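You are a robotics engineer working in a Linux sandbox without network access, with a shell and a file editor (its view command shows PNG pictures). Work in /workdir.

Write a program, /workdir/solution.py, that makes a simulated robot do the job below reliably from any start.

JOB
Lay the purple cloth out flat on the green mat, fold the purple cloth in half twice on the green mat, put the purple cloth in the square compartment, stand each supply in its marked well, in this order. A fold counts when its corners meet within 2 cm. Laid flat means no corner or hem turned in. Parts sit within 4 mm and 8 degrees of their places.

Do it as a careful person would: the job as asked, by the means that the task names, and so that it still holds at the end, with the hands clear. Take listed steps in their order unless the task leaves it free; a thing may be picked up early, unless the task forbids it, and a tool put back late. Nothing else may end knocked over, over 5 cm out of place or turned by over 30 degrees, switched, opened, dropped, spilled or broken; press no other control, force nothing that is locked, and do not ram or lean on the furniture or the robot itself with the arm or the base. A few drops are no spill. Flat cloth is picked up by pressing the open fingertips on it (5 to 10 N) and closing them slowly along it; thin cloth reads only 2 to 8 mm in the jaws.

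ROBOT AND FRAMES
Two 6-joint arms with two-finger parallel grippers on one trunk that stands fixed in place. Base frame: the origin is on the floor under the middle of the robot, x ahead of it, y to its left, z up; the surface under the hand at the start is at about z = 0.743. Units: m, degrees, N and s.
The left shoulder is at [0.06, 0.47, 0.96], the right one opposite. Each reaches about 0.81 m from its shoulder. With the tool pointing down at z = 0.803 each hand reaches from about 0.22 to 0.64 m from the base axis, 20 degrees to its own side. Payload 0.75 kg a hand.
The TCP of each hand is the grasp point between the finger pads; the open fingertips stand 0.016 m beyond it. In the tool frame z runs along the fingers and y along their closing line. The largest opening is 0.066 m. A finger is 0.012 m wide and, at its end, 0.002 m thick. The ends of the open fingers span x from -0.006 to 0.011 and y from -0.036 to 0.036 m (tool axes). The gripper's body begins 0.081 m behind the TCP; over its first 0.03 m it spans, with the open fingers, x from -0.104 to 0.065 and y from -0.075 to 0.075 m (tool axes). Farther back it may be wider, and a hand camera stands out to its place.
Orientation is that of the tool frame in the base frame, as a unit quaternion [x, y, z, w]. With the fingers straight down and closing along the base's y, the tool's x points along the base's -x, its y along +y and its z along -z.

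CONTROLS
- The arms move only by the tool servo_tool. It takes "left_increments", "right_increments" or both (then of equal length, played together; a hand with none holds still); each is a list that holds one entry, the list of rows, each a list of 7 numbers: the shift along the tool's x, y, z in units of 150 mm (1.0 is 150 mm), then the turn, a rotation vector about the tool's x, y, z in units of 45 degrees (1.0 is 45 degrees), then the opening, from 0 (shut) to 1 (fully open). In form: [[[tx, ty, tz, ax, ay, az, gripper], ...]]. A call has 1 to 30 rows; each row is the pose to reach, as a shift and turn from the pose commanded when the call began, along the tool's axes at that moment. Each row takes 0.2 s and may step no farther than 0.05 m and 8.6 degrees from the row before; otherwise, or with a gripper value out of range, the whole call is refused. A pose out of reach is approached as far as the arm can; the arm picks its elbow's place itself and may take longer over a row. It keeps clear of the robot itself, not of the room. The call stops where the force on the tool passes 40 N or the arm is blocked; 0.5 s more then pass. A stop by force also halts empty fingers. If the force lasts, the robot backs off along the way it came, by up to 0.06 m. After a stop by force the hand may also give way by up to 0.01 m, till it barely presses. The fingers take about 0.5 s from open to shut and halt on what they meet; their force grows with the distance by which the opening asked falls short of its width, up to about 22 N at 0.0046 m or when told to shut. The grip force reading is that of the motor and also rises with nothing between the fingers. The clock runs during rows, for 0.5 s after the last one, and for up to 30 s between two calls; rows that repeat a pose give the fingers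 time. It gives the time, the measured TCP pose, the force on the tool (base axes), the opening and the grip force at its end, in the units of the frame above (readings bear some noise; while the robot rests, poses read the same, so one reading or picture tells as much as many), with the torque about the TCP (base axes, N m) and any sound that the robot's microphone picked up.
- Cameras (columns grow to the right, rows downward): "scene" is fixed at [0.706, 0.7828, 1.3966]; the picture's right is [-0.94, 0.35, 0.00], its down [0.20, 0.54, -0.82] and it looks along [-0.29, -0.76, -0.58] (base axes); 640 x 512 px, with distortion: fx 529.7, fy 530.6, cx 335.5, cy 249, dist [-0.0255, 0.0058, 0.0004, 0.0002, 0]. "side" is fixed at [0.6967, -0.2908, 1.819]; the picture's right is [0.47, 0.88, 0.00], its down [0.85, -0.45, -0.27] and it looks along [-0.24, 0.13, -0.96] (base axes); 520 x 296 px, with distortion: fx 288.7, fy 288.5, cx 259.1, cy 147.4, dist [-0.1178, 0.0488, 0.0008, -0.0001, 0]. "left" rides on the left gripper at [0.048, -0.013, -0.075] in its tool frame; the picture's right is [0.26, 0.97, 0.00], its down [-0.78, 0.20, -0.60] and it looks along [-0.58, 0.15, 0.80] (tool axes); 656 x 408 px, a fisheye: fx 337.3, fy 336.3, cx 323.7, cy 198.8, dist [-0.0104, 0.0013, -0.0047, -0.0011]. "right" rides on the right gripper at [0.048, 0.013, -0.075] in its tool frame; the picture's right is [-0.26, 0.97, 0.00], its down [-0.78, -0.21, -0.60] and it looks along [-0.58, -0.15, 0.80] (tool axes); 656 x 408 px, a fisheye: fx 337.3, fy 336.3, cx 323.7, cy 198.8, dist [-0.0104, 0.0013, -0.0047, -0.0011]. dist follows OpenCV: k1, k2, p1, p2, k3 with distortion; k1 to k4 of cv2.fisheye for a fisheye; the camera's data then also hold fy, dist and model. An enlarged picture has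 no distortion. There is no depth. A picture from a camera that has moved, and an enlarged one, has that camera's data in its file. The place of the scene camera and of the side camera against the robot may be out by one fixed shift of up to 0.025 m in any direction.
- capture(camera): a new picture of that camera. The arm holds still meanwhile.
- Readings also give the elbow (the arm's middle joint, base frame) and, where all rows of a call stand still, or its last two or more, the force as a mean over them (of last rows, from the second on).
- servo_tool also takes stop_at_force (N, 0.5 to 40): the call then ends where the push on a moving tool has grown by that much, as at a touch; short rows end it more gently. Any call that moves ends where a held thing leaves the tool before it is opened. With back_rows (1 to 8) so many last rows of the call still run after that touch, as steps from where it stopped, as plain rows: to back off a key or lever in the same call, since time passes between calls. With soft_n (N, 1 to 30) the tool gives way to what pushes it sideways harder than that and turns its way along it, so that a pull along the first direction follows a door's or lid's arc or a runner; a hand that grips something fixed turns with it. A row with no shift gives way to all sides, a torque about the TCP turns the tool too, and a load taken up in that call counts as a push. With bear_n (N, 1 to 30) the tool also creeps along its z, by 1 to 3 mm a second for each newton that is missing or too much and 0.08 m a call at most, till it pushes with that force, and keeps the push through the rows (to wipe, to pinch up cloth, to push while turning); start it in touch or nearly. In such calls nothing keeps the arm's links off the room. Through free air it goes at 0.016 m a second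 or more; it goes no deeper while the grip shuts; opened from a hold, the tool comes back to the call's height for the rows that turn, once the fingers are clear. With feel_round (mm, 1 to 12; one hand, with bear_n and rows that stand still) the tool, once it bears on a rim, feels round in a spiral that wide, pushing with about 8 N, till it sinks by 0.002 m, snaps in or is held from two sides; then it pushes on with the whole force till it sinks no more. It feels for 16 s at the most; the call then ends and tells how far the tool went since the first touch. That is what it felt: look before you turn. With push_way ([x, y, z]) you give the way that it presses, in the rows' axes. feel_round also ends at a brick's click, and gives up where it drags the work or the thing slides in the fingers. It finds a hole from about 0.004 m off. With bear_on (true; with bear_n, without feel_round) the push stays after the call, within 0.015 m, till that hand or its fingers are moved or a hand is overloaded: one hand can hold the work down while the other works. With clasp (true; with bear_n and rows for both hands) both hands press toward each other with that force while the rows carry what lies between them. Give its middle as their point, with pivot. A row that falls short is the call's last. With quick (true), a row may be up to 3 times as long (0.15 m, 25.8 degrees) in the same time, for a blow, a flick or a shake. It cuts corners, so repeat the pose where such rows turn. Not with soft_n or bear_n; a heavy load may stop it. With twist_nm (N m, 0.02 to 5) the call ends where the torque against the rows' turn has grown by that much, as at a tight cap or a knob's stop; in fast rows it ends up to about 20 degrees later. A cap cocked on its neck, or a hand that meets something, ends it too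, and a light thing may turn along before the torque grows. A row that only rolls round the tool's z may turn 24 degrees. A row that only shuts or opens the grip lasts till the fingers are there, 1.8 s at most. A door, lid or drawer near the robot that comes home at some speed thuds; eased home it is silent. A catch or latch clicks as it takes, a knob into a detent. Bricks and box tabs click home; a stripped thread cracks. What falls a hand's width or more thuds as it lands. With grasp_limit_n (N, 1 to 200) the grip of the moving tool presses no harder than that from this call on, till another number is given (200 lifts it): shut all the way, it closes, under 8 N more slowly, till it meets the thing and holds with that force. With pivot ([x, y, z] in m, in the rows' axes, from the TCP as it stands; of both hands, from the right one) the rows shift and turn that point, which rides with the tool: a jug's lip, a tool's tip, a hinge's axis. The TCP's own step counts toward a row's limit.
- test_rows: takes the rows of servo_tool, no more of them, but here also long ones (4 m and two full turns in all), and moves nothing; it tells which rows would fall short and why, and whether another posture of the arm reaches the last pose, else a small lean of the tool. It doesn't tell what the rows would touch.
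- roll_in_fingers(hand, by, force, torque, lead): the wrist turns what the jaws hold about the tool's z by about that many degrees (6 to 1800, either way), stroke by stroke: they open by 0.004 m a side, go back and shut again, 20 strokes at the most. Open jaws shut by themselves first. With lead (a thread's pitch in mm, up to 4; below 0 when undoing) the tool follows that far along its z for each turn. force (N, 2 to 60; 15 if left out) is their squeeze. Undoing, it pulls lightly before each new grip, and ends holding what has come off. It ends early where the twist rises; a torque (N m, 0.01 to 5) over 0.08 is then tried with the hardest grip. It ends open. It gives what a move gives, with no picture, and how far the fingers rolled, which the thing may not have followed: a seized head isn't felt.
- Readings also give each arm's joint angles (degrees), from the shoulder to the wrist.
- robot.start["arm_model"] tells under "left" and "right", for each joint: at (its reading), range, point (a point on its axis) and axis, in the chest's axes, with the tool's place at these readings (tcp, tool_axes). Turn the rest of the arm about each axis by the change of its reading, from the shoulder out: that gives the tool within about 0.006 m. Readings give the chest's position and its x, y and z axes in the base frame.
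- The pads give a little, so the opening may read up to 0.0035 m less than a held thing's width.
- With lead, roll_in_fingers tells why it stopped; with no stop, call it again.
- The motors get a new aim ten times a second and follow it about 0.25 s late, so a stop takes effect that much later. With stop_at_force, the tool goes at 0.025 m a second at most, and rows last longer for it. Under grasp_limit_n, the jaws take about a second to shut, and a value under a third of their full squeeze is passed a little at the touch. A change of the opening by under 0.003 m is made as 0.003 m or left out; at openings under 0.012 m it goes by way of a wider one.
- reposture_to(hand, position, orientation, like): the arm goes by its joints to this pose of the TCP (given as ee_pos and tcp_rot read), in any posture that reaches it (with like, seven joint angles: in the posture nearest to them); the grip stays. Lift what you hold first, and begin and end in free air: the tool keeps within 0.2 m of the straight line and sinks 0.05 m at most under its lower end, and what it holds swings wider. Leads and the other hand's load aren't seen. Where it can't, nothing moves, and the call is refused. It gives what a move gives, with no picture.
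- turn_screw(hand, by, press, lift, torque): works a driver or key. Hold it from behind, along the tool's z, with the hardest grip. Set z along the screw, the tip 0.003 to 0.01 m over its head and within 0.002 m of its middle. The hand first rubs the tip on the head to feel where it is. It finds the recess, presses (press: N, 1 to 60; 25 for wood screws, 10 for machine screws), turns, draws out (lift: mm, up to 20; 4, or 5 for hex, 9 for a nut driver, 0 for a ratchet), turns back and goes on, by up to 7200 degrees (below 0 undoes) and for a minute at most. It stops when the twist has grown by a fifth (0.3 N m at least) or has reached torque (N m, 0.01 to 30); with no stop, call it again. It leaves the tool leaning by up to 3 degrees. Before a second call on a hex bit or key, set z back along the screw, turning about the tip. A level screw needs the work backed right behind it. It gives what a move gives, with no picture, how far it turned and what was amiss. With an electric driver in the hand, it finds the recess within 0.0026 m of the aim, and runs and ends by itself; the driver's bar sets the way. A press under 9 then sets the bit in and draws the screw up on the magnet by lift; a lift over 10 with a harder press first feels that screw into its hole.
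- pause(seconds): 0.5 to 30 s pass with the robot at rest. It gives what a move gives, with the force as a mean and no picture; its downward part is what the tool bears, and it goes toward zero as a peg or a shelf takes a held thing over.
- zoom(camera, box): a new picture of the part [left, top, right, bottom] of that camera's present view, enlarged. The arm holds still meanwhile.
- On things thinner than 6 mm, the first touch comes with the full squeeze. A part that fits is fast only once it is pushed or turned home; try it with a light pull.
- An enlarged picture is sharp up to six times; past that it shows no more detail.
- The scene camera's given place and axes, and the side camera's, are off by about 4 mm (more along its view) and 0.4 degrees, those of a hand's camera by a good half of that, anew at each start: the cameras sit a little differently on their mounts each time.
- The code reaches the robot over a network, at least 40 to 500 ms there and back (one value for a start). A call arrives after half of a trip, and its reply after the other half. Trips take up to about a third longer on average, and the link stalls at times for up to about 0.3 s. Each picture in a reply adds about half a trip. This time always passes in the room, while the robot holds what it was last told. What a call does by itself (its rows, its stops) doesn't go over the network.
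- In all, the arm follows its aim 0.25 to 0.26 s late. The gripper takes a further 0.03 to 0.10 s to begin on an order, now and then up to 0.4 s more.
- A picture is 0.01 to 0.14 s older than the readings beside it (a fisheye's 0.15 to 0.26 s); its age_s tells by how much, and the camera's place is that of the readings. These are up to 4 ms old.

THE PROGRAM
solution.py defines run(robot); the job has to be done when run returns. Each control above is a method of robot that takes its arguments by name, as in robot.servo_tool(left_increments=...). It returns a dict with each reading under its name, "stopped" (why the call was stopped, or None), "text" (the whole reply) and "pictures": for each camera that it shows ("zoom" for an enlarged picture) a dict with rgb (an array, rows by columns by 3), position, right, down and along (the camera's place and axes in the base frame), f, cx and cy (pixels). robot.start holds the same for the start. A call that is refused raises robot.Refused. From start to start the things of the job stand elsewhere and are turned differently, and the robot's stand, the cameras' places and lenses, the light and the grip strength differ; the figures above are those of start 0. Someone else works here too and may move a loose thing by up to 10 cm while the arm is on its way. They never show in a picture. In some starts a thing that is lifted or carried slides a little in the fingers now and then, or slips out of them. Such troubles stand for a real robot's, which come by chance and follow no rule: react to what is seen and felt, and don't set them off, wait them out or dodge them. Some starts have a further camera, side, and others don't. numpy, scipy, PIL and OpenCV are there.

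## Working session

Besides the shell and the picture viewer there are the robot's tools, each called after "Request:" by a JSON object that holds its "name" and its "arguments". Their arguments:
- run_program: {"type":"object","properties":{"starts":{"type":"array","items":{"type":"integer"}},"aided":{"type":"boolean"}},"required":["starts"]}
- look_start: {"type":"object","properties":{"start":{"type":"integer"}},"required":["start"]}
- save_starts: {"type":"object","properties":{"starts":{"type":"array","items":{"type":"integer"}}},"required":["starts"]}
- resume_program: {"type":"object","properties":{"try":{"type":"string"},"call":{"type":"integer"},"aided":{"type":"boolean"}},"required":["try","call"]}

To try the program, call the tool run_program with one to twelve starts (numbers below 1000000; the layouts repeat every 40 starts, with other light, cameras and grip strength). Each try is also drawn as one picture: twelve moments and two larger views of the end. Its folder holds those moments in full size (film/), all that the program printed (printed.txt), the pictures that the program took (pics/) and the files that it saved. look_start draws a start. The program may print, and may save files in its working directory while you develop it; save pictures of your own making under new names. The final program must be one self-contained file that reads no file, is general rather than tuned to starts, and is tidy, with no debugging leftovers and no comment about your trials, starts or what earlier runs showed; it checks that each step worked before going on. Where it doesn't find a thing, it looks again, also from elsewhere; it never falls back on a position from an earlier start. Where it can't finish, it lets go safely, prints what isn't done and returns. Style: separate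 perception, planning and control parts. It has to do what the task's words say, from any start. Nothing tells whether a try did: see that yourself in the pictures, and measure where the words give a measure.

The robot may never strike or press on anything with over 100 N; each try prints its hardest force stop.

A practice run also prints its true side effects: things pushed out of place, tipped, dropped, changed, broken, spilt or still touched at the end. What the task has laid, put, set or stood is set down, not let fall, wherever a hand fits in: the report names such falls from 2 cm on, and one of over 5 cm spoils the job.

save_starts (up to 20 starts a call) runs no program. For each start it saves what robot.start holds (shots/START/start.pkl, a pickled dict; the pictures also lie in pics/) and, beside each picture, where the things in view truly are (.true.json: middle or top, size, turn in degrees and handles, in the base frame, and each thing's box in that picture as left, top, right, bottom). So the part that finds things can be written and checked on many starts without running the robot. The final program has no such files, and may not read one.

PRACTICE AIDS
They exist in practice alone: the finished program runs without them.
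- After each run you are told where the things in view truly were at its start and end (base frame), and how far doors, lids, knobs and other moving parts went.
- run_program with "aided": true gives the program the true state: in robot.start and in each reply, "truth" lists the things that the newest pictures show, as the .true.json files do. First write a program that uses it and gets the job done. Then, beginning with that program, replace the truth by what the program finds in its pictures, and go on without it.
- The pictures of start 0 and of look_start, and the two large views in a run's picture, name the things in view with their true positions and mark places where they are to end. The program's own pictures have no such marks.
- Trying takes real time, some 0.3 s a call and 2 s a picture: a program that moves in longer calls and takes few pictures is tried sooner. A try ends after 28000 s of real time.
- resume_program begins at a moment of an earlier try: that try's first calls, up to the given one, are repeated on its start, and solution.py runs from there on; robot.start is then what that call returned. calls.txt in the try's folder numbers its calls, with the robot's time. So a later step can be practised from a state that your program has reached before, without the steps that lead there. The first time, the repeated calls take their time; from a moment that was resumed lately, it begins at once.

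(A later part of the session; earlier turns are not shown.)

```bash
cd /workdir/dev; cat src/75_cloth_moves.py src/77_cloth_steps.py src/90_main.py
```

```text
# ======================================================================================
# Control: handling the cloth
# ======================================================================================

PRESS_FORCE = 10.0
PIN_FORCE = 18.0
GATHERED_GAP = {1: 0.008, 4: 0.012}
TAUT_FORCE = 3.5
LEVEL_TOLERANCE = 0.00025
PINCH_OPENING = {1: 0.046, 2: 0.058}
PINCH_FORCE = {1: 8.0, 2: 15.0}
RUCK_OPENINGS = (0.065, 0.044)
RUCK_FORCE = 13.0
RUCK_LIFT = 0.007


def survey(rig, centre, half=MAT_HALF + 0.04, hands=HANDS, z=MAT_Z + 0.002):
    """The cloth's silhouette round a place; without the overhead camera the hands' cameras help out."""
    views = [rig.look_at(camera, at_height(box_corners(centre, half), MAT_Z)) for camera in rig.fixed]
    if "side" not in rig.fixed:
        aside = 0.16 + 0.10 * (len(hands) - 1)
        rig.go({h: [rig.arms[h].reaching(centre + [-0.03, aside * SIDE[h], 0.36], -90 * SIDE[h])] for h in hands},
               opening=FULL_OPENING, rest=True)
        views += [rig.look(h) for h in hands]
    shape = Silhouette(views, centre, np.maximum(half, 0.32), z)
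    if not shape.found:
        raise Setback("the purple cloth was not found")
    return shape


def travel(rig, holds, **options):
    """Pass through a list of holds in free air."""
    holds = [reachable(rig.arms, hold) for hold in holds]
    rig.go({h: [hold[h] for hold in holds] for h in holds[0]}, **options)


def touch(rig, hold, force):
    """Come to rest just above the poses, then press both fingertips of each hand on the table."""
    rig.settle(reachable(rig.arms, moved(hold, UP * 0.012)), 0.002, 2)
    rig.follow({h: [shifted(t, UP * 0.004), nudge(rig.give(h, 0.7 * force), t[:3, 3]) @ t] for h, t in hold.items()})
    for _ in range(6):
        say("  step", [(round(float(rig.force(h)[2]), 1), round(float(rig.tips(h)[2, 1] - t[2, 1]) * 57.3, 1)) for h, t in hold.items()])  #D
        twists = {}
        for h, tips in hold.items():
            lack, slope = force - rig.force(h)[2], tips[2, 1] - rig.tips(h)[2, 1]
            twist = rig.give(h, 0.0 if -7 < lack < 1.5 else np.clip(0.8 * lack, -5, 7))
            if twist.any() or abs(slope) * rig.opening[h] > LEVEL_TOLERANCE:
                twists[h] = [twist + np.append(np.zeros(3), np.cross(tips[:3, 1], UP) * slope)]
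        if not twists:
            break
        rig.work(twists)
    say("  force", err(rig, hold), [rig.force(h).round(1) for h in hold], "level", [round(float(rig.tips(h)[2, 1]) * 57.3, 1) for h in hold])  #D


def stroke(rig, courses, widths):
    """Move the jaws through the widths while the pressing hands go through the matching poses."""
    rig.work({h: [twist_between(poses[0], t) for t in poses[1:]] for h, poses in courses.items()}, widths[1:])


def nip_edge(rig, nips, shape):
    """Check the cloth's edge from close by and nip it; gives the hold, or None if the cloth is no longer there."""
    bite, layers = max((nip.bite, nip.layers) for nip in nips.values())
    widths = np.linspace(bite + 0.008, GATHERED_GAP[layers], 7)
    hover = {h: astride(nip, widths[0], nip.step) for h, nip in nips.items()}
    travel(rig, [moved(hover, UP * 0.09), moved(hover, UP * 0.035)], opening=widths[0], rest=True)
    aimed = {}
    for h, nip in nips.items():
        view = rig.look(h)
        if not shape.agrees_with(view, nip.tips[:3, 3]):
            say("RES DISAGREE", h)  #D
            return None
        offset = edge_offset(view, nip.tips[:3, 3] + UP * 0.002 * nip.layers, nip.way)
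        say("  edge", h, offset and mm(offset))  #D
        aimed[h] = nip._replace(tips=shifted(nip.tips, nip.way * np.clip(offset or 0.0, -0.015, 0.015 / nip.layers ** 3)))
    courses = {h: [astride(nip, w, nip.step) for w in widths] for h, nip in aimed.items()}
    touch(rig, {h: poses[0] for h, poses in courses.items()}, PIN_FORCE if layers > 1 else PRESS_FORCE)
    heights = {h: rig.place(h)[2] for h in nips}
    stroke(rig, courses, widths)
    if layers > 1:
        rig.grip(nips, [0.0, 0.0])
    else:
        shifts = {h: nip.way * 0.003 + UP * min(heights[h] + 0.001 - rig.place(h)[2], 0.0) for h, nip in nips.items()}
        rig.work({h: [np.pad(shift, (0, 3)) - rig.give(h, PRESS_FORCE * ease) for ease in (0.3, 0.5, 0.5, 0.7)]
                  for h, shift in shifts.items()}, [widths[-1], 0.0])
    return closed(aimed)


def release(rig, hold, outward, room=0.034):
    """Open the jaws with the inner fingers nearly still, then rise outward, which tips the flaps over."""
    rig.grip(hold, 0.009)
    course = ((0.15, 0.0), (0.3, 0.0), (0.44, 0.001), (0.62, 0.005), (0.82, 0.014), (1.0, 0.045))
    holds = [reachable(rig.arms, {h: shifted(t, outward[h] * room * out - t[:3, 2] * up) for h, t in hold.items()})
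             for out, up in course]
    rig.follow({h: [step[h] for step in holds] for h in hold}, np.linspace(0.009, room, 4)[1:])


def let_go(rig, hold, outward, opening=0.026):
    """Open the jaws while moving on just above the table, so that the flaps in them are laid outward."""
    holds = [reachable(rig.arms, moved(hold, outward * d)) for d in (0.004, 0.008, 0.013, 0.022, 0.036)]
    rig.follow({h: [step[h] for step in holds] for h in hold}, np.array([0.3, 0.6, 1.0]) * opening)


def put_back(rig, hold, nips):
    """Give up a hold where it was taken."""
    back = {h: shifted(t, UP * 0.007 - nips[h].way * 0.004) for h, t in hold.items()}
    travel(rig, [back], pace=0.02)
    release(rig, back, {h: -nips[h].way for h in hold})


def pick_up(rig, nips, shape, least_gap=EMPTY_GAP):
    """A hold with cloth in every hand, which is lifted a little; or else None, with the hands parked."""
    hold = nips and nip_edge(rig, nips, shape)
    if not hold:
        park(rig)
        return None
    travel(rig, [moved(hold, UP * 0.04)], opening=0.0, pace=0.014)
    nipped(rig, nips)  #D
    if all(rig.gap(h) > least_gap for h in hold):
        return hold
    put_back(rig, hold, nips)
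    park(rig)
    return None


def sweep(rig, spots, beyond=0.012):
    """Pin the cloth inside each spot with one fingertip and stroke it flat with the other."""
    for nips in sweep_turns(rig.arms, spots):
        widths = np.linspace(0.003, min(max(nip.bite for nip in nips.values()) + beyond, 0.064), 8)
        rises = np.minimum(widths / 20, 0.001)
        courses = {h: [shifted(astride(nip, w, -rise), UP * rise / 2) for w, rise in zip(widths, rises)]
                   for h, nip in nips.items()}
        first, last = ({h: poses[k] for h, poses in courses.items()} for k in (0, -1))
        travel(rig, [moved(first, UP * 0.08), moved(first, UP * 0.012)], opening=widths[0], rest=True)
        touch(rig, first, 7.0)
        stroke(rig, courses, widths)
        park(rig, list(nips))


def tension(rig):
    line = unit(rig.place("left") - rig.place("right"))
    return line @ (rig.force("right") - rig.force("left")) / 2


def stretch(rig, hold, widest=0.36):
    """Draw the hands apart until the cloth between them is just taut; gives the width gained."""
    extra = 0.0
    while tension(rig) < TAUT_FORCE and length(line_of(hold)) + extra < widest and holding(rig, hold):
        extra += 0.016
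        travel(rig, [widened(hold, extra)])
    say("RES  taut", round(length(line_of(hold)) + extra, 3), round(tension(rig), 1), [rig.gap(h) for h in hold])  #D
    return min(extra - np.clip(0.002 * (tension(rig) - 1.5), 0.0, 0.02), widest - length(line_of(hold)))


def trail(rig, hand, mat):
    """Let the cloth hang from one hand, then draw it along the mat so that its lowest corner trails."""
    arm, side = rig.arms[hand], SIDE[hand]
    near, far = max(mat[0] - 0.17, 0.27), min(mat[0] + 0.19, 0.63)
    places = [at_height(rig.place(hand), max(rig.place(hand)[2] - MAT_Z, 0.10)), at_height(mat, 0.46),
              [near, mat[1] - 0.02 - 0.17 * side, 0.48], [near + 0.05, mat[1] + 0.02 * side, 0.32],
              [far - 0.02, mat[1] + 0.17 * side, 0.035], [far, mat[1] + 0.18 * side, 0.008]]
    poses = [arm.reaching(np.add(place, UP * MAT_Z), -50 * side) for place in places]
    rig.go({hand: poses})
    let_go(rig, {hand: poses[-1]}, heading(35 * side))
    park(rig)


def spread(rig, hold, yaws, mat, aside, outward):
    """Let the cloth hang taut between the hands and draw it down on the mat, toward the robot or outward."""
    drop, way = CLOTH_SIDE - FLAP, heading(0.0 if outward else 180.0)
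    last = work_centre(mat) + way * (CLOTH_SIDE / 2 - FLAP) + [0.0, aside, 0.006]
    places = way_over_edge(last, drop, mat) if outward else way_down(last, way, drop, min(drop + 0.11, FARTHEST_HANG - last[0]))
    start, first = middle_of(hold) + UP * 0.08, places[0] + UP * 0.015
    extra = max(0.23 - length(line_of(hold)), 0.0)
    rise = [widened(squared_up(rig.arms, hold, yaws, start + share * (first - start) + UP * lift, share), share * extra)
            for share, lift in ((0.5, 0.12), (1.0, 0.0))]
    travel(rig, [moved(hold, UP * 0.08)] + rise)
    taut = widened(rise[-1], stretch(rig, rise[-1]))
    travel(rig, [moved(taut, place - first) for place in places])
    let_go(rig, moved(taut, last - first), way)
    park(rig)


def iron(rig, shape, centre):
    """Press on two corners with shut fingers and drag the open cloth to a place, which also smooths it."""
    corners, inset = shape.quadrangle(), 0.02
    away = -1.0 if shape.centre[0] > centre[0] - 0.002 else 1.0
    starts = {}
    for h, (own, opposite, other) in zip(HANDS, ((0, 3, 1), (1, 2, 0)) if away < 0 else ((3, 0, 2), (2, 1, 3))):
        inward = unit(corners[opposite] - corners[own])
        edge = shape.entry(corners[own] + inset * unit(corners[other] - corners[own]), inward)
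        starts[h] = at_height(edge + 0.012 * inward, MAT_Z)
    x = np.mean([start[0] for start in starts.values()])
    x += away * max(away * (centre[0] - x) + CLOTH_SIDE / 2 - 0.01, 0.018)
    width = max(length(starts["left"] - starts["right"]) + 0.002, CLOTH_SIDE - 2 * inset + 0.008)
    shifts = {h: np.array([x, centre[1] + SIDE[h] * width / 2, MAT_Z]) - starts[h] for h in HANDS}
    hold = {}
    for h, arm in rig.arms.items():
        for back in np.arange(0.0, 0.2, 0.005):
            place = starts[h] + shifts[h] + [-away * back, 0.0, 0.0]
            tips = arm.reaching(place, None if away > 0 else -10 * SIDE[h])
            hold[h] = shifted(tips, -shifts[h])
            if length(tips[:3, 3] - place) < 0.001:
                break
    hold = reachable(rig.arms, hold)
    travel(rig, [moved(hold, UP * 0.08), moved(hold, UP * 0.012)], opening=0.0, rest=True)
    touch(rig, hold, 5.0)
    rig.push({h: np.outer(np.linspace(0, 1, 7)[1:], shifts[h]) for h in HANDS})
    park(rig)


def shove(rig, ways, distance):
    """Move the pressing hands along their ways until together they have gone so far."""
    starts = {h: rig.place(h) for h in ways}
    for _ in range(4):
        missing = distance - sum((rig.place(h) - starts[h]) @ way for h, way in ways.items())
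        say("  shove", mm(missing))  #D
        if missing < 0.001:
            break
        rig.push({h: np.outer([0.5, 1.0], way * (missing / len(ways) + 0.001)) for h, way in ways.items()})


def square_up(rig, shape):
    """Press on the ends of the open cloth's shorter diagonal with shut fingers, and draw it out to its true length."""
    short, long = sorted(shape.quadrangle()[[[0, 2], [3, 1]]], key=lambda ends: length(ends[0] - ends[1]))
    line, gain = at_height(unit(short[0] - short[1]), 0.0), (length(long[0] - long[1]) - length(short[0] - short[1])) / 2
    hold = reachable(rig.arms, {h: rig.arms[h].reaching(at_height(end, MAT_Z) - SIDE[h] * line * 0.035)
                                for h, end in zip(HANDS, short)})
    travel(rig, [moved(hold, UP * 0.08), moved(hold, UP * 0.012)], opening=0.0, rest=True)
    touch(rig, hold, 5.0)
    shove(rig, {h: SIDE[h] * line for h in HANDS}, gain + 0.001)
    park(rig)


def slide(rig, shape, goal, swing):
    """Press on the cloth's middle with the right hand's open fingers and slide it to a place, turning it."""
    course = sliding_course(rig.arms["right"], at_height(shape.centre, MAT_Z + 0.002), at_height(goal, MAT_Z + 0.002), swing)
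    hold = {"right": course[0]}
    travel(rig, [moved(hold, UP * 0.08), moved(hold, UP * 0.04)], opening=0.06, rest=True)
    if shape.agrees_with(rig.look("right"), course[0][:3, 3], 0.12):
        touch(rig, hold, 8.0)
        sink = rig.lead("right", course[0])
        rig.follow({"right": [nudge(sink, tips[:3, 3]) @ tips for tips in course[1:]]})
        say("RES slid", round(swing), rig.force("right").round(), mm(rig.place("right") - at_height(goal, MAT_Z)), round(float(rig.tips("right")[2, 1]) * 57.3, 1))  #D
    park(rig, ["right"])


def ruck_up(rig, hold):
    """Push a low arch into both layers and open the fingers over it, so that a pinch then takes them deep."""
    touch(rig, hold, RUCK_FORCE)
    rig.grip(hold, np.linspace(*RUCK_OPENINGS, 6)[1:])
    rises = {h: np.pad(UP * RUCK_LIFT, (0, 3)) - rig.give(h, RUCK_FORCE) for h in hold}
    rig.work({h: [0.6 * rise] + [rise] * 4 for h, rise in rises.items()}, [RUCK_OPENINGS[1]] * 3 + [PINCH_OPENING[2]])


def pinch(rig, hold, force):
    """Press the open fingertips on the cloth and close them along it, which raises a ridge between the jaws."""
    touch(rig, hold, force)
    rig.grip(hold, np.linspace(max(rig.opening[h] for h in hold), 0.010, 12)[1:])
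    rig.work({h: [-rig.give(h, force * ease) for ease in (0.2, 0.4, 0.5, 0.6)] for h in hold}, 0.0)


def unpinch(rig, hold, force):
    """Smooth the ridge out again by opening the fingers on the cloth."""
    rig.work({h: [rig.give(h, force)] * 14 for h in hold}, np.linspace(0.0, 0.064, 14).clip(0.008))
    park(rig)


def hang_and_lay(rig, hold, flap, centre, mat, roll):
    """Lift the cloth by the ends of its new crease until the halves hang together, and draw it onto the mat.

    Gives the hold in which the hands end.
    """
    drop, swing = CLOTH_SIDE / 2 - flap + 0.006, wrap(90 - bearing(line_of(hold)))
    crease = centre + heading(0.0) * (CLOTH_SIDE / 4 - flap)
    travel(rig, [rolled(rig.arms, moved(hold, UP * height), 0.0) for height in (0.015, 0.03, 0.05, 0.18)], pace=0.03)
    hanging(rig, hold)  #D
    if not holding(rig, hold):
        raise Setback("the cloth slipped from the fingers")
    turning = [rolled(rig.arms, placed(hold, middle_of(hold) + UP * 0.18, part), 0.0)
               for part in np.linspace(0, swing, 2 + int(abs(swing) / 20))[1:]]
    course = [rolled(rig.arms, placed(hold, place, swing), roll) for place in way_over_edge(crease, drop, mat)]
    travel(rig, turning + course[:2], pace=0.03)
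    travel(rig, course[2:], pace=0.02, rest=True)
    return course[-1]


def leave_crease(rig, hold, steps):
    """Let go of a crease by steps of (opening, shift away from the robot, rise), and park the hands."""
    holds = [reachable(rig.arms, {h: shifted(t, [out, 0.0, up + width / 2 * abs(t[2, 1])]) for h, t in hold.items()})
             for width, out, up in steps]
    rig.follow({h: [step[h] for step in holds] for h in hold}, [width for width, _, _ in steps])
    park(rig)


def drag_into(rig, hold, compartment):
    """Draw the folded cloth by its crease over the compartment's wall and lay it on the floor."""
    tips, way = hold["right"], -compartment[:3, 1]
    wall, end = (compartment[:3, 3] + way * reach for reach in (-COMPARTMENT_HALF, COMPARTMENT_HALF - CREASE_BITE - 0.012))
    places = [at_height(wall - way * 0.03, RIM_Z + 0.018), at_height(wall + way * 0.03, RIM_Z + 0.018),
              end - way * 0.06 + UP * 0.016, end + UP * 0.008]
    holds = [{"right": pose(place, tips[:3, :3])} for place in places]
    travel(rig, holds, pace=0.02, rest=True)
    stacked(rig, "dragged", way)  #D
    release(rig, holds[-1], {"right": way}, 0.024)
    park(rig, ["right"])
# ======================================================================================
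# Control: the cloth's steps of the job
# ======================================================================================


def lift_heap(rig, shape, bite):
    """Nip the heap beside the mat at a far-reaching tip with the left hand; gives the hold or None."""
    shape = survey(rig, at_height(shape.centre, MAT_Z), 0.22, ["left"], MAT_Z)
    angles = shape.angles(0.02)
    tips = sorted(shape.tips(), key=lambda k: angles[k] / 2000 + 0.3 * shape.outline[k, 1] - length(shape.outline[k] - shape.centre))
    nips = next(filter(None, (single_nip(rig.arms, shape, k, bite, ["left"], TABLE_Z) for k in tips)), None)
    draw(shape, closed(nips or {}), "heap")  #D
    return pick_up(rig, nips, shape)


def lift_by_pinch(rig, hold, opening=PINCH_OPENING[1], force=PRESS_FORCE):
    """Pinch the cloth up inside its outline and lift it a little; gives the hold or None."""
    travel(rig, [moved(hold, UP * 0.11), moved(hold, UP * 0.04)], opening=opening, rest=True)
    pinch(rig, hold, force)
    travel(rig, [moved(hold, UP * 0.06)], pace=0.02)
    say("RES hauled", [rig.gap(h) for h in hold])  #D
    if holding(rig, hold):
        return hold
    park(rig)
    return None


def bring_to_mat(rig, bench):
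    """Find the cloth and, unless it lies on the mat, fetch it there."""
    for count in range(9):
        shape = survey(rig, bench.mat + [0.05, 0.0, 0.0], np.array([0.30, 0.56]))
        if is_on_mat(shape.centre, bench.mat, -0.03):
            return
        if shape.centre[1] > bench.mat[1] + MAT_HALF[1] and count % 4 < 3:
            hold = lift_heap(rig, shape, NIP_BITE + 0.008 * (count % 4))
        else:
            hold = lift_by_pinch(rig, hauling_hold(rig.arms, shape, bench))
        for hand in hold or ():
            rig.go({hand: [rig.arms[hand].reaching(at_height(shape.centre + [0.02, -0.05 * SIDE[hand]], MAT_Z + 0.44))]})
            trail(rig, hand, bench.mat)
    raise Setback("the cloth could not be brought onto the mat")


def smooth_out(rig, shape, mat, slack, held_corners):
    """Sweep and drag the open cloth in turn while that promises to get it flat; gives its last silhouette."""
    for count in range(4):
        draw(shape, {}, "smooth%d" % count, [s[0] for s in rough_spots(shape, () if count else held_corners)])  #D
        if count % 2 or (count and is_flat(shape, slack + 0.001)):
            iron(rig, shape, work_centre(mat))
        else:
            sweep(rig, rough_spots(shape, () if count else held_corners))
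        shape = survey(rig, mat)
        say("RES   smoothed", count, mm(shape.faults()), mm(shape.sides()), "open", SPY.truth["purple cloth"]["lies_open"], mm(SPY.truth["purple cloth"]["top_z"] - MAT_Z), mm(ordered()[:, 2] - MAT_Z), "shear", mm(shear_of(shape.quadrangle())), mm(shear_of(ordered()[:, :2])))  #D
        tucked = shape.faults()[0].max() > (0.0135 if count else 0.018) + slack or (count and shape.sides().min() < 0.305)
        if (is_flat(shape, slack + 0.001 * bool(count)) and is_on_mat(shape.quadrangle(), mat)) or tucked:
            break
    for _ in range(2):
        if is_flat(shape, slack + 0.001) and abs(shear_of(shape.quadrangle())) > 0.005:
            square_up(rig, shape)
            shape = survey(rig, mat)
            say("RES   shear", mm(shear_of(shape.quadrangle())), mm(shear_of(ordered()[:, :2])), mm(shape.faults()), mm(shape.sides()))  #D
    return shape


def unfold(rig, shape, bench, last, misses):
    """Pick the cloth up and lay it out anew, in another way after each two misses; gives the move made, or None."""
    plans = (plan for plan in unfolding_plans(rig.arms, shape, last, NIP_BITE + 0.008 * (misses % 2))
             if all(is_on_mat(nip.tips[:3, 3], bench.mat) for nip in plan[1].values()))
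    kind, nips, yaws, aside = next(itertools.islice(plans, misses // 2, None), ("trail", None, None, 0.0))
    draw(shape, closed(nips or {}), kind)  #D
    if nips:
        hold = pick_up(rig, {h: clear_of_border(nip, bench.mat) for h, nip in nips.items()}, shape)
    else:
        hold = lift_by_pinch(rig, hauling_hold(rig.arms, shape, bench))
    if not hold:
        return None
    move = Move(kind, shape.area, kind == "hem" and shape.area > 0.8 * CLOTH_SIDE ** 2)
    if yaws:
        spread(rig, hold, yaws, bench.mat, aside, move.outward)
    else:
        trail(rig, *hold, bench.mat)
    return move


def lay_flat(rig, bench):
    """Unfold and smooth the cloth on the mat until it is seen to lie flat; gives its silhouette."""
    last, misses, mat = Move("trail", 0.0, False), 0, bench.mat
    bring_to_mat(rig, bench)
    for count in range(24):
        shape, slack = survey(rig, mat), 0.0005 * max(count - 8, 0)
        report("RES %d after %s%s: area %.2f" % (count, last.kind, "+" * int(last.outward), shape.area / CLOTH_SIDE ** 2))  #D
        try:
            if is_open(shape) and not misses:
                shape = smooth_out(rig, shape, mat, slack, (2, 3) if last.outward else (0, 1))
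                if is_flat(shape, slack + 0.001) and is_on_mat(shape.quadrangle(), mat, 0.006):
                    draw(shape, {}, "flat"); note_flat(); checkpoint(rig, "flat")  #D
                    return shape
            move = unfold(rig, shape, bench, last, misses)
            last, misses = (move, 0) if move else (last, misses + 1)
        except Setback as why:
            recover(rig, mat, why)
            misses += 2
    raise Setback("the cloth could not be laid flat")


def aimed_hold(rig, shape, ends, insets, opening):
    """Hover over the ends of a crease to be and check them from close by; gives the hold, or None if they are gone."""
    hold = facing_hold(rig.arms, *ends, insets)
    say("RES tilts", [round(tilt_of(t[:3, 2])) for t in hold.values()], mm(middle_of(hold)))  #D
    travel(rig, [moved(hold, UP * 0.09), moved(hold, UP * 0.03)], opening=opening, rest=True)
    for h, end in zip(HANDS, ends):
        view, inward = rig.look(h), -SIDE[h] * unit(line_of(hold))
        if not shape.agrees_with(view, hold[h][:3, 3]):
            return None
        offset = edge_offset(view, at_height(end, MAT_Z + 0.001), inward)
        say("RES  edge", h, offset and mm(offset))  #D
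        hold[h] = shifted(hold[h], inward * np.clip(offset or 0.0, -0.004, 0.006))
    return hold


def fold_in_half(rig, shape, mat, centre, fold):
    """Fold the open cloth across, or the folded one along the table's x, and lay it round `centre`."""
    opening = RUCK_OPENINGS[0] if fold.layers > 1 else PINCH_OPENING[1]
    for attempt in range(3):
        hold = aimed_hold(rig, shape, crease_ends(shape, fold.layers), np.add(fold.insets, 0.002 * attempt), opening)
        if hold:
            if fold.layers > 1:
                ruck_up(rig, hold)
            pinch(rig, hold, PINCH_FORCE[fold.layers] + 2 * attempt)
            lags(rig, hold, " shut%d" % fold.layers); fold.layers > 1 and peek(rig, "s")  #D
            if holding(rig, hold):
                hold = hang_and_lay(rig, widened(hold, 0.0025), fold.ridge, centre + UP * 0.0065, mat, fold.roll)
                return leave_crease(rig, hold, fold.leaving)
            unpinch(rig, hold, PRESS_FORCE)
            stacked(rig, "unpinched", heading(0.0))  #D
        else:
            park(rig)
        shape = survey(rig, mat)
    raise Setback("the cloth could not be pinched up for folding")


def check_corners(rig, shape, flat, mat, z, limit):
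    """See that the corners of the twice folded cloth meet; else shake it out by the top one, to start over."""
    spread, (corners, top, match) = corner_spread(shape, flat), shape.top_corner(flat)
    say("RES seen", mm(min(spread, 1)), mm(unit(corners[[3, 1]] - corners[0]) @ (top - corners[0])), round(match, 2), mm(length(np.roll(corners, -1, 0) - corners)), mm(shape.faults())); stacked(rig, "evened", at_height(unit(corners[3] - corners[0]), 0.0)); closeup(rig, at_height(shape.centre, z), "even", 0.08); checkpoint(rig, "even")  #D
    if spread < limit:
        return
    if match > LEAST_MATCH:
        place = at_height(top + 0.04 * unit(shape.centre - top), z + 0.003)
        tips = rig.arms["right"].level_pose(place, rig.arms["right"].azimuth(place))
        if tips is not None and lift_by_pinch(rig, {"right": tips}, 0.04, 6.0):
            trail(rig, "right", mat)
    raise Setback("the corners of the second fold do not meet")


def fold_twice(rig, flat, mat, slack):
    """Fold the flat cloth to a quarter with its last crease facing away from the robot; gives its silhouette."""
    fold_in_half(rig, flat, mat, strip_centre(rig.arms, mat), FIRST_FOLD)
    shape = survey(rig, mat)
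    draw(shape, {}, "F1"); checkpoint(rig, "F1"); say("RES fold1", mm(shape.sides()), mm(shape.faults())); stacked(rig, "released", heading(0.0))  #D
    if not is_folded(shape, 2, slack):
        raise Setback("the corners of the first fold do not meet")
    fold_in_half(rig, shape, mat, np.array([max(0.37, mat[0] - 0.10), mat[1] - 0.09, MAT_Z]), SECOND_FOLD)
    shape = survey(rig, mat)
    draw(shape, {}, "F2")  #D
    check_corners(rig, shape, flat, mat, MAT_Z, CORNER_LIMIT + slack)
    return shape


def line_up(rig, shape, flat, mat, compartment):
    """Slide the folded cloth in front of the compartment, with its last crease facing it; gives its silhouette."""
    goal = np.clip(carry(compartment, [0.0, 0.255, 0.0])[:2], mat[:2] - MAT_HALF + 0.1, mat[:2] + MAT_HALF - 0.1)
    facing = bearing(-compartment[:3, 1])
    for _ in range(6):
        swing = wrap(facing - skew_of(shape.top_corner(flat)[0]))
        say("RES left over", round(swing), mm(shape.centre - goal[:2]), mm(shape.sides())); draw(shape, {}, "slid")  #D
        if abs(swing) < 4 and (np.abs(shape.centre - goal) < [0.01, 0.025]).all():
            return shape
        slide(rig, shape, goal, np.clip(swing, -110.0, 110.0))
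        shape = survey(rig, mat)
    raise Setback("the folded cloth could not be turned to the compartment")


def stow_cloth(rig, shape, flat, bench, slack):
    """Draw the folded cloth into the compartment by its last crease, and see that it lies there folded."""
    for _ in range(5):
        bench.case = survey_case(rig, bench.mat)
        compartment = bench.case @ pose(COMPARTMENT)
        shape = line_up(rig, shape, flat, bench.mat, compartment)
        stacked(rig, "slid", heading(-90.0)); say("RES top", mm(SPY.truth["purple cloth"]["top_z"] - MAT_Z))  #D
        near, far = at_height(shape.quadrangle()[1:3], MAT_Z)
        options = nip_options(rig.arms["right"], (near + far) / 2, np.cross(UP, unit(far - near)), CREASE_BITE, layers=4)
        hold = pick_up(rig, options and {"right": options[0][1]}, shape, 0.0025)
        if hold:
            drag_into(rig, hold, compartment)
            floor = compartment[:3, 3]
            shape = survey(rig, floor, 0.16, ["right"], floor[2] + 0.004)
            overhang = np.abs(carry(np.linalg.inv(compartment), at_height(shape.outline, MAT_Z))[:, :2]).max() - COMPARTMENT_HALF
            draw(shape, {}, "box"); say("RES box", mm(overhang))  #D
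            check_corners(rig, shape, flat, bench.mat, floor[2], CORNER_LIMIT + slack + 0.002)
            if overhang > 0.003:
                raise Setback("the cloth hangs over the compartment's wall")
            return
        sweep(rig, [((near + far) / 2 + UP * 0.003, np.cross(UP, unit(far - near)), CREASE_BITE + 0.02)], beyond=-0.008)
        shape = survey(rig, bench.mat)
    raise Setback("the folded cloth could not be picked up")


def put_cloth_away(rig, bench):
    """Lay the cloth flat, fold it and stow it; whatever goes wrong is mended by starting over."""
    for attempt in range(8):
        slack = 0.002 * max(attempt - 2, 0)
        try:
            flat = lay_flat(rig, bench)
            return stow_cloth(rig, fold_twice(rig, flat, bench.mat, slack), flat, bench, slack)
        except Setback as why:
            recover(rig, bench.mat, why)
    raise Setback("the cloth is not folded and in its compartment")
# ======================================================================================
# The job
# ======================================================================================


def run(robot):
    rig, bench, cloth_stowed = Rig(robot), None, False
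    try:
        park(rig)
        mat = locate_mat(rig)
        SPY.mat = mat  #D
        calibrate_arms(rig, mat)
        park(rig)
        checkpoint(rig, "cal"); say("RES cams", rig.fixed)  #D
        bench = Bench(mat, survey_case(rig, mat))
        put_cloth_away(rig, bench)
        cloth_stowed = True
        stow_supplies(rig, bench)
    except (Setback, robot.Refused) as why:
        with contextlib.suppress(Setback, robot.Refused):
            recover(rig, bench and bench.mat, why)
    undone = ["purple cloth"] * (not cloth_stowed) + [supply.name for supply in (bench.waiting if bench else SUPPLIES)]
    print("Not put away: " + ", ".join(undone) + "." if undone else "The cloth and all supplies are in their places.")
```

```bash
cd /workdir/dev; cat src/80_supply_moves.py; cat common.py; cat harness.py
```

```text
# ======================================================================================
# Control: handling the supplies
# ======================================================================================

RESTING_PRIOR = np.diag(np.array([0.004, 0.004, 0.0015, 0.005, 0.005, 0.1]) ** -2.0)
GRIP_PRIOR = np.diag(np.array([0.003, 0.001, 0.003, 0.01, 0.08, 0.01]) ** -2.0)
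LIKED_YAW = {"left": -50.0, "right": 90.0}


def views_of(rig, hand, centre, half):
    """Ever more views of a part of the table: first the fixed cameras', then the hand's from two sides."""
    views = [rig.look_at(camera, at_height(box_corners(centre, half), MAT_Z)) for camera in rig.fixed]
    if "side" in rig.fixed:
        yield views
    for side in (SIDE[hand], -SIDE[hand]):
        above = at_height(centre, MAT_Z + 0.22) + [0.0, 0.1 * side, 0.0]
        rig.go({hand: [rig.arms[hand].reaching(above, -90 * side)]}, opening=FULL_OPENING, rest=True)
        views.append(rig.look(hand))
        park(rig, [hand])
        yield views


def survey_case(rig, mat, empty=SUPPLIES, last=None):
    """The case's pose, searched for beside the mat or round where it last was."""
    centre, half, yaw = (mat + [-0.1, -0.37, 0.0], 0.24, 0.0) if last is None else (last[:3, 3], 0.22, bearing(last[:3, 0]))
    for views in views_of(rig, "right", centre, half):
        case = find_case(views, centre, half, empty, yaw)
        if case is not None:
            say("RES case", find_case.score, case_error(case))  #D
            return case
    raise Setback("the case's wells were not found")


def survey_supplies(rig, bench):
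    """Note where the waiting supplies are: left of the mat or else on it or by the case; at worst, where they may be."""
    half, seen = np.array([0.26, 0.26]), []

    def note(sights, centre, least):
        for supply in [s for s in bench.waiting if s not in bench.stances]:
            stance = find_supply(sights, supply, bench.places_for(supply, centre, half), bench.ground, least)
            say("RES survey", supply.name, find_supply.scores, stance and mm(stance.centre - true_centre(supply)))  #D
            if stance:
                bench.stances[supply] = stance

    for hand, offset in (("left", [0.0, 0.36, 0.0]), ("right", [0.0, 0.0, 0.0]), ("right", [0.0, -0.39, 0.0])):
        for views in views_of(rig, hand, bench.mat + offset, half):
            sights = [(view, supply_colours(view)) for view in views]
            note(sights, bench.mat + offset, 0.4)
            if len(bench.stances) == len(bench.waiting):
                break
        if bench.stances:
            return
        seen.append((sights, bench.mat + offset))
    for sights, centre in seen:
        note(sights, centre, 0.22)
    if not bench.stances:
        bench.disproved.clear()
        raise Setback("not found: " + ", ".join(supply.name for supply in bench.waiting))


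def sight_supply(rig, hand, supply, expected, bench):
    """The stance of a resting supply from the picture of the hand that hovers by it, searched for close by first."""
    view = rig.look(hand)
    sights = [(view, supply_colours(view))]
    for half, least in ((0.012, 0.4), (0.11, 0.45)):
        stance = find_supply(sights, supply, bench.places_for(supply, expected.centre, half), bench.ground, least)
        if stance:
            fitted, share = fit_supply(view, supply, stance, RESTING_PRIOR)
            say("  sight", hand, supply.name, find_supply.scores, round(share, 2), mm(fitted.centre - true_centre(supply)), "moved", mm(fitted.centre - expected.centre))  #D
            return fitted if share > 0.6 else stance
    bench.disproved[supply].append(expected)
    raise Setback(f"the {supply.name} is not where it seemed to be")


def check_grip(rig, hand, supply):
    if not 2 * supply.radius - 0.011 < rig.gap(hand) < 2 * supply.radius + 0.003:
        raise Setback(f"the {supply.name} is not in the fingers")


def sight_grip(rig, hand, supply, grip, view):
    """The held supply's stance in the fingertips' frame."""
    check_grip(rig, hand, supply)
    if supply is BALL:
        return grip
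    tips = rig.tips(hand)
    axes = np.kron(np.eye(2), tips[:3, :3])
    for reaches in ((0.003, 0.0015, 0.001), (0.009, 0.005, 0.003, 0.001)):
        stance, share = fit_supply(view, supply, carried(tips, grip), axes @ GRIP_PRIOR @ axes.T, reaches)
        say("  grip", round(share, 2), (carried(np.linalg.inv(tips), stance).centre * 1000).round(1), round(tilt_of(stance.axis), 1), "err", mm(stance.centre - true_centre(supply)), true_tilt(supply), rig.gap(hand))  #D
        if share > 0.7:
            return carried(np.linalg.inv(tips), stance)
    return grip


def grasp(rig, hand, supply, stance, tips):
    """Come down round the supply and close the fingers on it; gives its stance in their frame."""
    rig.go({hand: [shifted(rig.tips(hand), -UP * 0.008), tips]}, pace=0.02, rest=True)
    rig.settle({hand: tips}, 0.0015, 1)
    rig.grip([hand], [0.0] * 3, grasp_limit_n=5 if supply is BALL else 18)
    check_grip(rig, hand, supply)
    grip = carried(np.linalg.inv(rig.tips(hand)), stance)
    return Stance(grip.centre * [1, 0, 1], unit(grip.axis * [1, 0, 1]))


def take_supply(rig, hand, supply, stance, bench):
    """Hover over a supply until it is seen under the fingers, then grasp it; gives its stance in their frame."""
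    arm, opening = rig.arms[hand], min(2 * supply.radius + 0.022, FULL_OPENING)
    expected = None
    for _ in range(4):
        tips = None if is_standing(stance) else righting_grasp(arm, stance, bench.mat)
        tips = grasp_from_above(arm, supply, stance, bench.stances, LIKED_YAW[hand]) if tips is None else tips
        if tips is None:
            bench.disproved[supply].append(stance)
            raise Setback(f"the {supply.name} is out of reach")
        hover = pose(at_height(tips[:3, 3], max(MAT_Z + 0.066, stance.centre[2] + 0.04)), tips[:3, :3])
        if expected and length(stance.centre - expected.centre) < 0.008 and stance.axis @ expected.axis > 0.9:
            return grasp(rig, hand, supply, stance, tips)
        rig.go({hand: ([] if expected else [shifted(hover, UP * 0.05)]) + [hover]}, opening=opening, rest=True)
        expected, stance = stance, sight_supply(rig, hand, supply, stance, bench)
    raise Setback(f"the {supply.name} could not be made out")


def open_and_rise(rig, hand, supply):
    width = 2 * supply.radius
    rig.grip([hand], [width + 0.004, width + 0.004, min(width + 0.02, FULL_OPENING)], grasp_limit_n=200)
    tips = rig.tips(hand)
    rig.go({hand: [shifted(tips, -0.04 * tips[:3, 2])]}, pace=0.02, rest=True)


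def move_onto_mat(rig, hand, supply, grip, bench):
    """Stand the held supply at the hand-over place, or else lay it where it can be stood up; gives its stance."""
    arm, start, place = rig.arms[hand], rig.tips(hand), handover_place(bench.mat)
    upright = abs(grip.axis[2]) > 0.5
    if abs(grip.axis[2]) < 0.8:
        place = place + [0.0, 0.12 * SIDE[hand], 0.0]
    yaw = LIKED_YAW[hand] if abs(grip.axis[2]) >= 0.8 else arm.azimuth(place) + 90 * np.sign(
        wrap(yaw_and_lean(start[:3, :3])[0] - arm.azimuth(start[:3, 3])))
    centre = place + UP * (supply.height / 2 if upright else supply.radius)
    end = pose_to_place(arm, grip, centre, yaw, upright)
    if end is None:
        raise Setback(f"the {supply.name} cannot be set down")
    lift = carrying_height(supply, start[:3, 3], place, bench.stances)
    rig.go({hand: [shifted(start, UP * lift), shifted(end, UP * (lift + max(start[2, 3] - end[2, 3], 0.0))),
                   shifted(end, UP * 0.012)]}, pace=0.03, rest=True)
    grip = sight_grip(rig, hand, supply, grip, rig.look(hand))
    better = pose_to_place(arm, grip, centre, yaw, upright)
    rig.go({hand: [shifted(end if better is None else better, -UP * 0.0005)]}, pace=0.005, rest=True)
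    stance = carried(rig.tips(hand), grip)
    open_and_rise(rig, hand, supply)
    park(rig, [hand])
    return stance


def hold_over(rig, supply, grip, case, offset):
    """The right hand's pose that has the supply upright with its foot at an offset from the middle of the wells."""
    tips = pose_to_place(rig.arms["right"], grip, carry(case, offset) + UP * supply.height / 2, bearing(case[:3, 1]))
    if tips is None:
        raise Setback(f"the well of the {supply.name} is out of reach")
    return tips


def sight_well(rig, supply, grip, case, empty):
    """Carry the supply low along the compartment to beside its well, and refine the case's pose from there."""
    for _ in range(3):
        rig.go({"right": [hold_over(rig, supply, grip, case, [0.062, supply.well + 0.005, 0.015])]}, pace=0.03, rest=True)
        check_grip(rig, "right", supply)
        view = rig.look("right")
        fitted, rims = fit_wells(view, case, [supply], (supply, carried(rig.tips("right"), grip)), (0.006, 0.003, 0.0015))
        say("  side look", round(rims, 2), case_error(case), case_error(fitted))  #D
        if rims > 0.6:
            return fitted
        around = at_height(box_corners(case[:3, 3], 0.22), MAT_Z)
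        case = find_case([view] + [rig.look_at(c, around) for c in rig.fixed], case[:3, 3], 0.22, empty, bearing(case[:3, 0]))
        if case is None:
            break
    raise Setback(f"the well of the {supply.name} was not found")


def enter_well(rig, supply, grip, case):
    """Lower the supply in the right hand into its well and let go, or draw it back if it jams; gives whether it is in."""
    hand, level = "right", hold_over(rig, supply, grip, case, [0.0, supply.well, 0.0])
    way = way_into_well(supply, level, case)
    rig.settle({hand: way[0]}, 0.0006)
    rig.follow(rig.route({hand: way[1:]}, 0.003), rest=True)
    view, tips = rig.look(hand), rig.tips(hand)
    expected, axes = carried(tips, grip), np.kron(np.eye(2), tips[:3, :3])
    stance, share = fit_supply(view, supply, expected, axes @ GRIP_PRIOR @ axes.T, (0.006, 0.003, 0.001), RIM_Z + 0.004)
    stance = stance if share > 0.75 and supply is not BALL else expected
    depth = RIM_Z + supply.height / 2 - stance.centre[2]
    say("RES entered", supply.name, "depth", mm(depth), "tilt", round(tilt_of(stance.axis)), round(share, 2), "true", mm(RIM_Z + supply.height / 2 - true_centre(supply)[2]), true_tilt(supply), rig.force(hand).round(), err(rig, {hand: way[-1]}), case_error(case))  #D
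    if depth < 0.0058 or tilt_of(stance.axis) > 9.5:
        rig.go({hand: [shifted(tips, UP * 0.022)]}, pace=0.02)
        return False
    lag = way[-1][:3, 3] - tips[:3, 3]
    rig.follow(rig.route({hand: [shifted(level, 0.7 * lag - UP * (WELL_DEPTH - 0.001))]}, 0.004), rest=True)
    open_and_rise(rig, hand, supply)
    return True


def stand_in_well(rig, supply, grip, bench):
    """Put the supply in the right hand into its well. Its stance in the fingers shows best against the mat."""
    hand = "right"
    for _ in range(4):
        along = min(carry(np.linalg.inv(bench.case), rig.place(hand))[1], 0.175)
        to_mat = [hold_over(rig, supply, grip, bench.case, [0.062, y, 0.015]) for y in (along, 0.175)]
        rig.go({hand: [pose(at_height(rig.place(hand), to_mat[0][2, 3]), rig.tips(hand)[:3, :3])] + to_mat}, pace=0.03, rest=True)
        grip = sight_grip(rig, hand, supply, grip, rig.look(hand))
        bench.case = sight_well(rig, supply, grip, bench.case, bench.waiting)
        rig.go({hand: [hold_over(rig, supply, grip, bench.case, [0.0, supply.well + 0.004, 0.015])]}, pace=0.02, rest=True)
        check_grip(rig, hand, supply)
        view, stance = rig.look(hand), carried(rig.tips(hand), grip)
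        if has_slipped(view, supply, stance):
            continue
        fitted, rims = fit_wells(view, bench.case, [supply], (supply, stance), (0.003, 0.0015))
        say("  near look", round(rims, 2), ((well_of(fitted, supply) - well_of(bench.case, supply)) * 1000).round(1))  #D
        if rims > 0.2:
            bench.case = fitted
        if enter_well(rig, supply, grip, bench.case):
            return
    raise Setback(f"the {supply.name} would not go into its well")


def looks_seated(rig, supply, case):
    """Whether the hand, just over the well, sees the supply seated there, if need be from a second place."""
    if is_seated(rig.look("right"), supply, case):
        return True
    rig.go({"right": [shifted(rig.tips("right"), UP * 0.015 + case[:3, 0] * 0.03)]}, pace=0.02, rest=True)
    return is_seated(rig.look("right"), supply, case)


def regrasp(rig, supply, case):
    """Grasp a supply that has jammed in the mouth of its well; gives its stance in the fingertips' frame."""
    stance = Stance(seat_of(case, supply).centre + UP * 0.003, UP)
    tips = pose(grip_point(supply, stance), tool_axes(bearing(case[:3, 1])))
    rig.go({"right": [shifted(tips, UP * 0.045)]}, opening=min(2 * supply.radius + 0.026, FULL_OPENING), rest=True)
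    return grasp(rig, "right", supply, stance, tips)


def stow_supply(rig, supply, bench):
    """Bring a supply to its well by way of the mat."""
    stance, arm = bench.stances.pop(supply), rig.arms["right"]
    for _ in range(5):
        hand = "right" if stance.centre[1] < 0.03 and arm.level_pose(stance.centre, arm.azimuth(stance.centre)) is not None else "left"
        grip = take_supply(rig, hand, supply, stance, bench)
        if hand == "right" and grip.axis[2] < -0.97:
            break
        stance = move_onto_mat(rig, hand, supply, grip, bench)
    else:
        raise Setback(f"the {supply.name} could not be stood up")
    for count in range(3):
        stand_in_well(rig, supply, regrasp(rig, supply, bench.case) if count else grip, bench)
        if looks_seated(rig, supply, bench.case):
            park(rig, ["right"])
            return
    raise Setback(f"the {supply.name} does not stand in its well")


def stow_supplies(rig, bench):
    """Stand the waiting supplies in their wells, the nearest first."""
    for _ in range(16):
        try:
            if not bench.stances:
                survey_supplies(rig, bench)
            supply = min(bench.stances, key=lambda s: length(bench.stances[s].centre - handover_place(bench.mat)))
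            stow_supply(rig, supply, bench)
            bench.waiting.remove(supply)
        except Setback as why:
            recover(rig, bench.mat, why)
            bench.stances.clear()
        if not bench.waiting:
            return
TN = dict(zip(SUPPLIES, ("small glue pot", "blue pin tube", "red ribbon roll", "gold thread bobbin", "small foam ball")))
VARIANT = {}
def true_centre(s): return true(SPY.truth[TN[s]]["centre"]) if TN[s] in SPY.truth else np.zeros(3)
def true_tilt(s): return SPY.truth.get(TN[s], {}).get("tilt")
def true_case():
    t = SPY.truth.get("square compartment", dict(top=[0, 0, 0], yaw=0)); yaw = t["yaw"]; yaw = wrap(yaw, 90.0)
    return pose(at_height(true(t["top"]), RIM_Z), turn(UP * math.radians(yaw))) @ pose([-0.153, 0, 0])
def case_error(case): return mm((case - true_case())[:2, 3]) + [round(bearing(case[:3, 0]) - bearing(true_case()[:3, 0]), 1)]
def seat_error(s): return mm(true_centre(s) - well_of(true_case(), s) - UP * (s.height / 2 - WELL_DEPTH))
def spread_of(cs): return mm(length(cs[:, None] - cs).max())
def nipped(rig, nips): say("RES nipped", [(h[0], round(rig.gap(h) * 1000, 1), mm(n.bite), round(tilt_of(n.tips[:3, 2]))) for h, n in nips.items()])
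def setback(why): say("RES SETBACK", why, [l.split(" in ")[-1] for l in traceback.format_exc().split("\n") if l.startswith("  File")][1:])
def hanging(rig, hold):
    closeup(rig, middle_of({h: rig.tips(h) for h in hold}) - UP * 0.07, "hang", 0.13)
    line = unit(line_of({h: rig.tips(h) for h in hold})); A = np.array([np.cross(line, UP), line, UP]).T
    say("RES hanging", [round(rig.gap(h) * 1000, 1) for h in hold], mm((true_corners()[VARIANT["order"]] - np.mean([rig.place(h) for h in hold], 0)) @ A))
def stacked(rig, tag, way, held=False):
    rig.robot.capture(camera=rig.fixed[-1]); cs = true_corners(); A = np.array([way, np.cross(UP, way), UP]).T
    if spread_of(cs) > 200:
        o = VARIANT["order"]
        say("RES", tag[:8], [mm(np.append(((cs[a] - cs[b]) @ A)[:2], (cs[[a, b], 2] - MAT_Z))) for a, b in ((o[0], o[1]), (o[3], o[2]))])
    else: say("RES", tag[:8], spread_of(cs), mm((cs[VARIANT["order"]] - at_height(cs.mean(0), MAT_Z)) @ A))
    return spread_of(cs)
def ordered():
    cs = true_corners(); d = cs - cs.mean(0)
    return cs[[int((d[:, 0] * sx + d[:, 1] * sy).argmax()) for sx, sy in ((-1, 1), (-1, -1), (1, -1), (1, 1))]]
def note_flat():
    "order: top to bottom of the final stack"
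    cs = true_corners(); d = cs - cs.mean(0); k = lambda sx, sy: int((d[:, 0] * sx + d[:, 1] * sy).argmax())
    VARIANT["order"] = [k(-1, -1), k(1, -1), k(1, 1), k(-1, 1)]
def gathered(rig, hold, tag, layers):
    if layers == 1: return say("RES pinch", layers, tag, [round(rig.gap(h) * 1000, 1) for h in hold])
    keep(rig.look("left"), "pinchleft")
    line = unit(line_of(hold)); cs = (true_corners()[VARIANT["order"]] - middle_of(hold)) @ np.array([np.cross(line, UP), line, UP]).T
    say("RES pinch", layers, tag, [round(rig.gap(h) * 1000, 1) for h in hold], mm(cs[:, :2]))
def old_flat(d, mat):
    import glob
    n = int(sorted(glob.glob(d + "/d_*_flat.png"))[0].split("/")[-1][2:5]); vs = []
    for f in sorted(glob.glob(d + "/v/*.pkl")):
        if n - 1 <= int(f.split("/")[-1][:3]) <= n:
            p = pickle.load(open(f, "rb")); v = View(p["picture"], p["frame"]); v.pose = p["pose"]; v.rgb = v.rgb * p["gain"]; vs.append(v)
    return Silhouette(vs, mat, 0.32, MAT_Z + 0.002)


# ---------------- development harness (not part of the final program)
import os, pickle, time, traceback
np.set_printoptions(suppress=True, precision=4, linewidth=200)
_T0 = time.time()
def say(*a):
    with open("log.txt", "a") as f: print("[#%d %.0fs r%.0f]" % (SPY.n, SPY.time, time.time() - _T0), *a, file=f)
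class Spy:
    def __init__(self, robot):
        self.robot = robot; self.start = dict(robot.start); self.Refused = robot.Refused; self.n = 0; self.time = 0; self.truth = {}; self.entries = []; self.mat = None
        self.note("start", {}, robot.start)
    def note(self, name, kw, r):
        for t in r.get("truth", []): self.truth[t["name"]] = t
        self.time = r.get("time", self.time)
        self.entries.append((self.n, name, kw, {k: v for k, v in r.items() if k != "pictures"}))
    def __getattr__(self, name):
        def call(**kw):
            if time.time() - _T0 > globals().get("DEADLINE", 2400): raise TimeoutError("practice time limit")
            r = getattr(self.robot, name)(**kw); self.n += 1; self.note(name, kw, r)
            extra = [l for l in r["text"].split("\n") if l and not l.startswith(("time", "left_", "right_", "chest", "stops so", "taken")) and "joints allow" not in l and " times;" not in l]
            if extra: say("REPLY", name, extra)
            return r
        return call
_develop = Rig.develop
def _keep(self, camera, picture):
    view = _develop(self, camera, picture)
    if not any(picture is p for p in self.robot.start["pictures"].values()):
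        os.makedirs("v", exist_ok=True); view.tag = "%03d_%s" % (SPY.n, camera)
        pickle.dump(dict(picture=picture, pose=view.pose, gain=self.gain[camera], truth=dict(SPY.truth), frame=self.frame, mat=getattr(SPY, "mat", None), tips={h: self.tips(h) for h in HANDS}, gap={h: self.gap(h) for h in HANDS}), open("v/%s.pkl" % view.tag, "wb"))
    return view
Rig.develop = _keep
def start_number():
    import re; return int(re.findall(r"start(\d+)", os.getcwd())[-1])
def checkpoint(rig, name, **extra):
    d = {k: v for k, v in rig.__dict__.items() if k not in ("robot", "arms", "state")}
    pickle.dump(dict(rig=d, arms={h: a.__dict__ for h, a in rig.arms.items()}, state={k: v for k, v in rig.state.items() if k != "pictures"}, start=SPY.start, n=SPY.n, mat=SPY.mat, truth=SPY.truth, extra=extra), open("ck_%s.pkl" % name, "wb"))
    say("CHECKPOINT", name)
def restore(path):
    c = pickle.load(open(path, "rb")); SPY.start = c["start"]; SPY.n = c["n"]; SPY.mat = c["mat"]; SPY.truth = {**c["truth"], **SPY.truth}
    rig = Rig(SPY); rig.__dict__.update(c["rig"]); rig.state = c["state"]
    for h in HANDS: rig.arms[h].__dict__.update(c["arms"][h])
    return rig, c["mat"], c["extra"]
def true(points):
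    return np.array(points) - np.array(SPY.truth["green mat"]["top"]) + SPY.mat
def true_corners():
    return true(SPY.truth["purple cloth"]["own_corners"])
def report(tag):
    if "purple cloth" in SPY.truth: say(tag, "open", SPY.truth["purple cloth"]["lies_open"], "corners(mm, mat)", ((true_corners() - SPY.mat) * 1000).round().astype(int).tolist())
_main = globals().get("run")
def run(robot):
    global SPY
    SPY = Spy(robot)
    try: (globals().get("experiment") or _main)(SPY)
    except Exception: say(traceback.format_exc()); print(traceback.format_exc().strip().split("\n")[-1][:200])
    finally: say("END"); pickle.dump(SPY.entries, open("log.pkl", "wb"))
def err(rig, goals):
    return {h[0]: ((rig.place(h) - t[:3, 3]) * 1000).round(1).tolist() for h, t in goals.items()}
_sil = Silhouette.__init__
def _sil_keep(self, views, *a, **k):
    _sil(self, views, *a, **k); self.views = views
Silhouette.__init__ = _sil_keep
def draw(shape, hold, name, marks=()):
    g = Grid(shape.grid.xy.mean((0, 1)), min(0.25, shape.grid.xy.shape[0] * shape.grid.step / 2), 0.001); v = max(shape.views, key=lambda v: -v.pose[2, 2])
    im = np.ascontiguousarray(np.clip(v.from_above(v.rgb, at_height(g.xy, MAT_Z + 0.002)) * 1.2, 0, 255).astype(np.uint8)[..., ::-1])
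    P = lambda p: tuple(int(round(x)) for x in g.cell(p))
    if shape.found:
        for p in shape.outline[::2]: cv2.circle(im, P(p), 0, (255, 255, 255))
    for h, t in hold.items(): cv2.line(im, P(t[:3, 3] - t[:3, 1] * 0.016), P(t[:3, 3] + t[:3, 1] * 0.016), (0, 255, 255) if h == "left" else (255, 255, 0), 3)
    for p in marks: cv2.drawMarker(im, P(p), (0, 255, 0), 0, 8)
    if "purple cloth" in SPY.truth:
        for k, c in enumerate(true_corners()): cv2.circle(im, P(c), 4, (0, 0, 255) if k % 2 else (0, 160, 255), 2)
    cv2.imwrite("d_%03d_%s.png" % (SPY.n, name), im)
def snapshot(rig, mat, name):
    report(name)
    v = rig.look_at("scene", np.vstack([at_height(box_corners(mat, 0.2), MAT_Z), [rig.place(h) for h in HANDS]]))
    cv2.imwrite("d_%03d_%s.png" % (SPY.n, name), np.clip(v.rgb[..., ::-1] * 1.2, 0, 255).astype(np.uint8))
def resume():
    import glob
    for f in sorted(glob.glob("/workdir/runs/*/log.pkl"), reverse=True):
        cks = glob.glob(f[:-7] + "ck_*.pkl")
        if not cks or "start%d/" % start_number() not in f and "start%d_" % start_number() not in f: continue
        for n, _, _, r in pickle.load(open(f, "rb")):
            if "left_ee_pos" in r and abs(r["time"] - SPY.start["time"]) < 2.0 and length(np.array(r["left_ee_pos"]) - SPY.start["left_ee_pos"]) < 0.002:
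                say("RESUME", f); now = SPY.start; rig, mat, _ = restore(cks[0]); rig.state = now; SPY.n = 0
                for h in HANDS: rig.opening[h] = float(np.clip(now[h + "_opening"], 0, 0.066)); rig.reposture(h, parking_pose(rig, h))
                checkpoint(rig, "resumed"); return rig, mat
    raise Exception("no checkpoint for %s in %s" % (SPY.start["time"], os.getcwd()))
def keep(view, name):
    cv2.imwrite("d_%03d_%s.png" % (SPY.n, name), np.clip(view.rgb[..., ::-1] * 1.3, 0, 255).astype(np.uint8))
def closeup(rig, p, name, half=0.05, camera="scene"):
    keep(rig.look_at(camera, np.asarray(p) + np.array(list(itertools.product((-half, half), repeat=3)))), name)
def mm(v): return (np.asarray(v) * 1000).round().astype(int).tolist()
```

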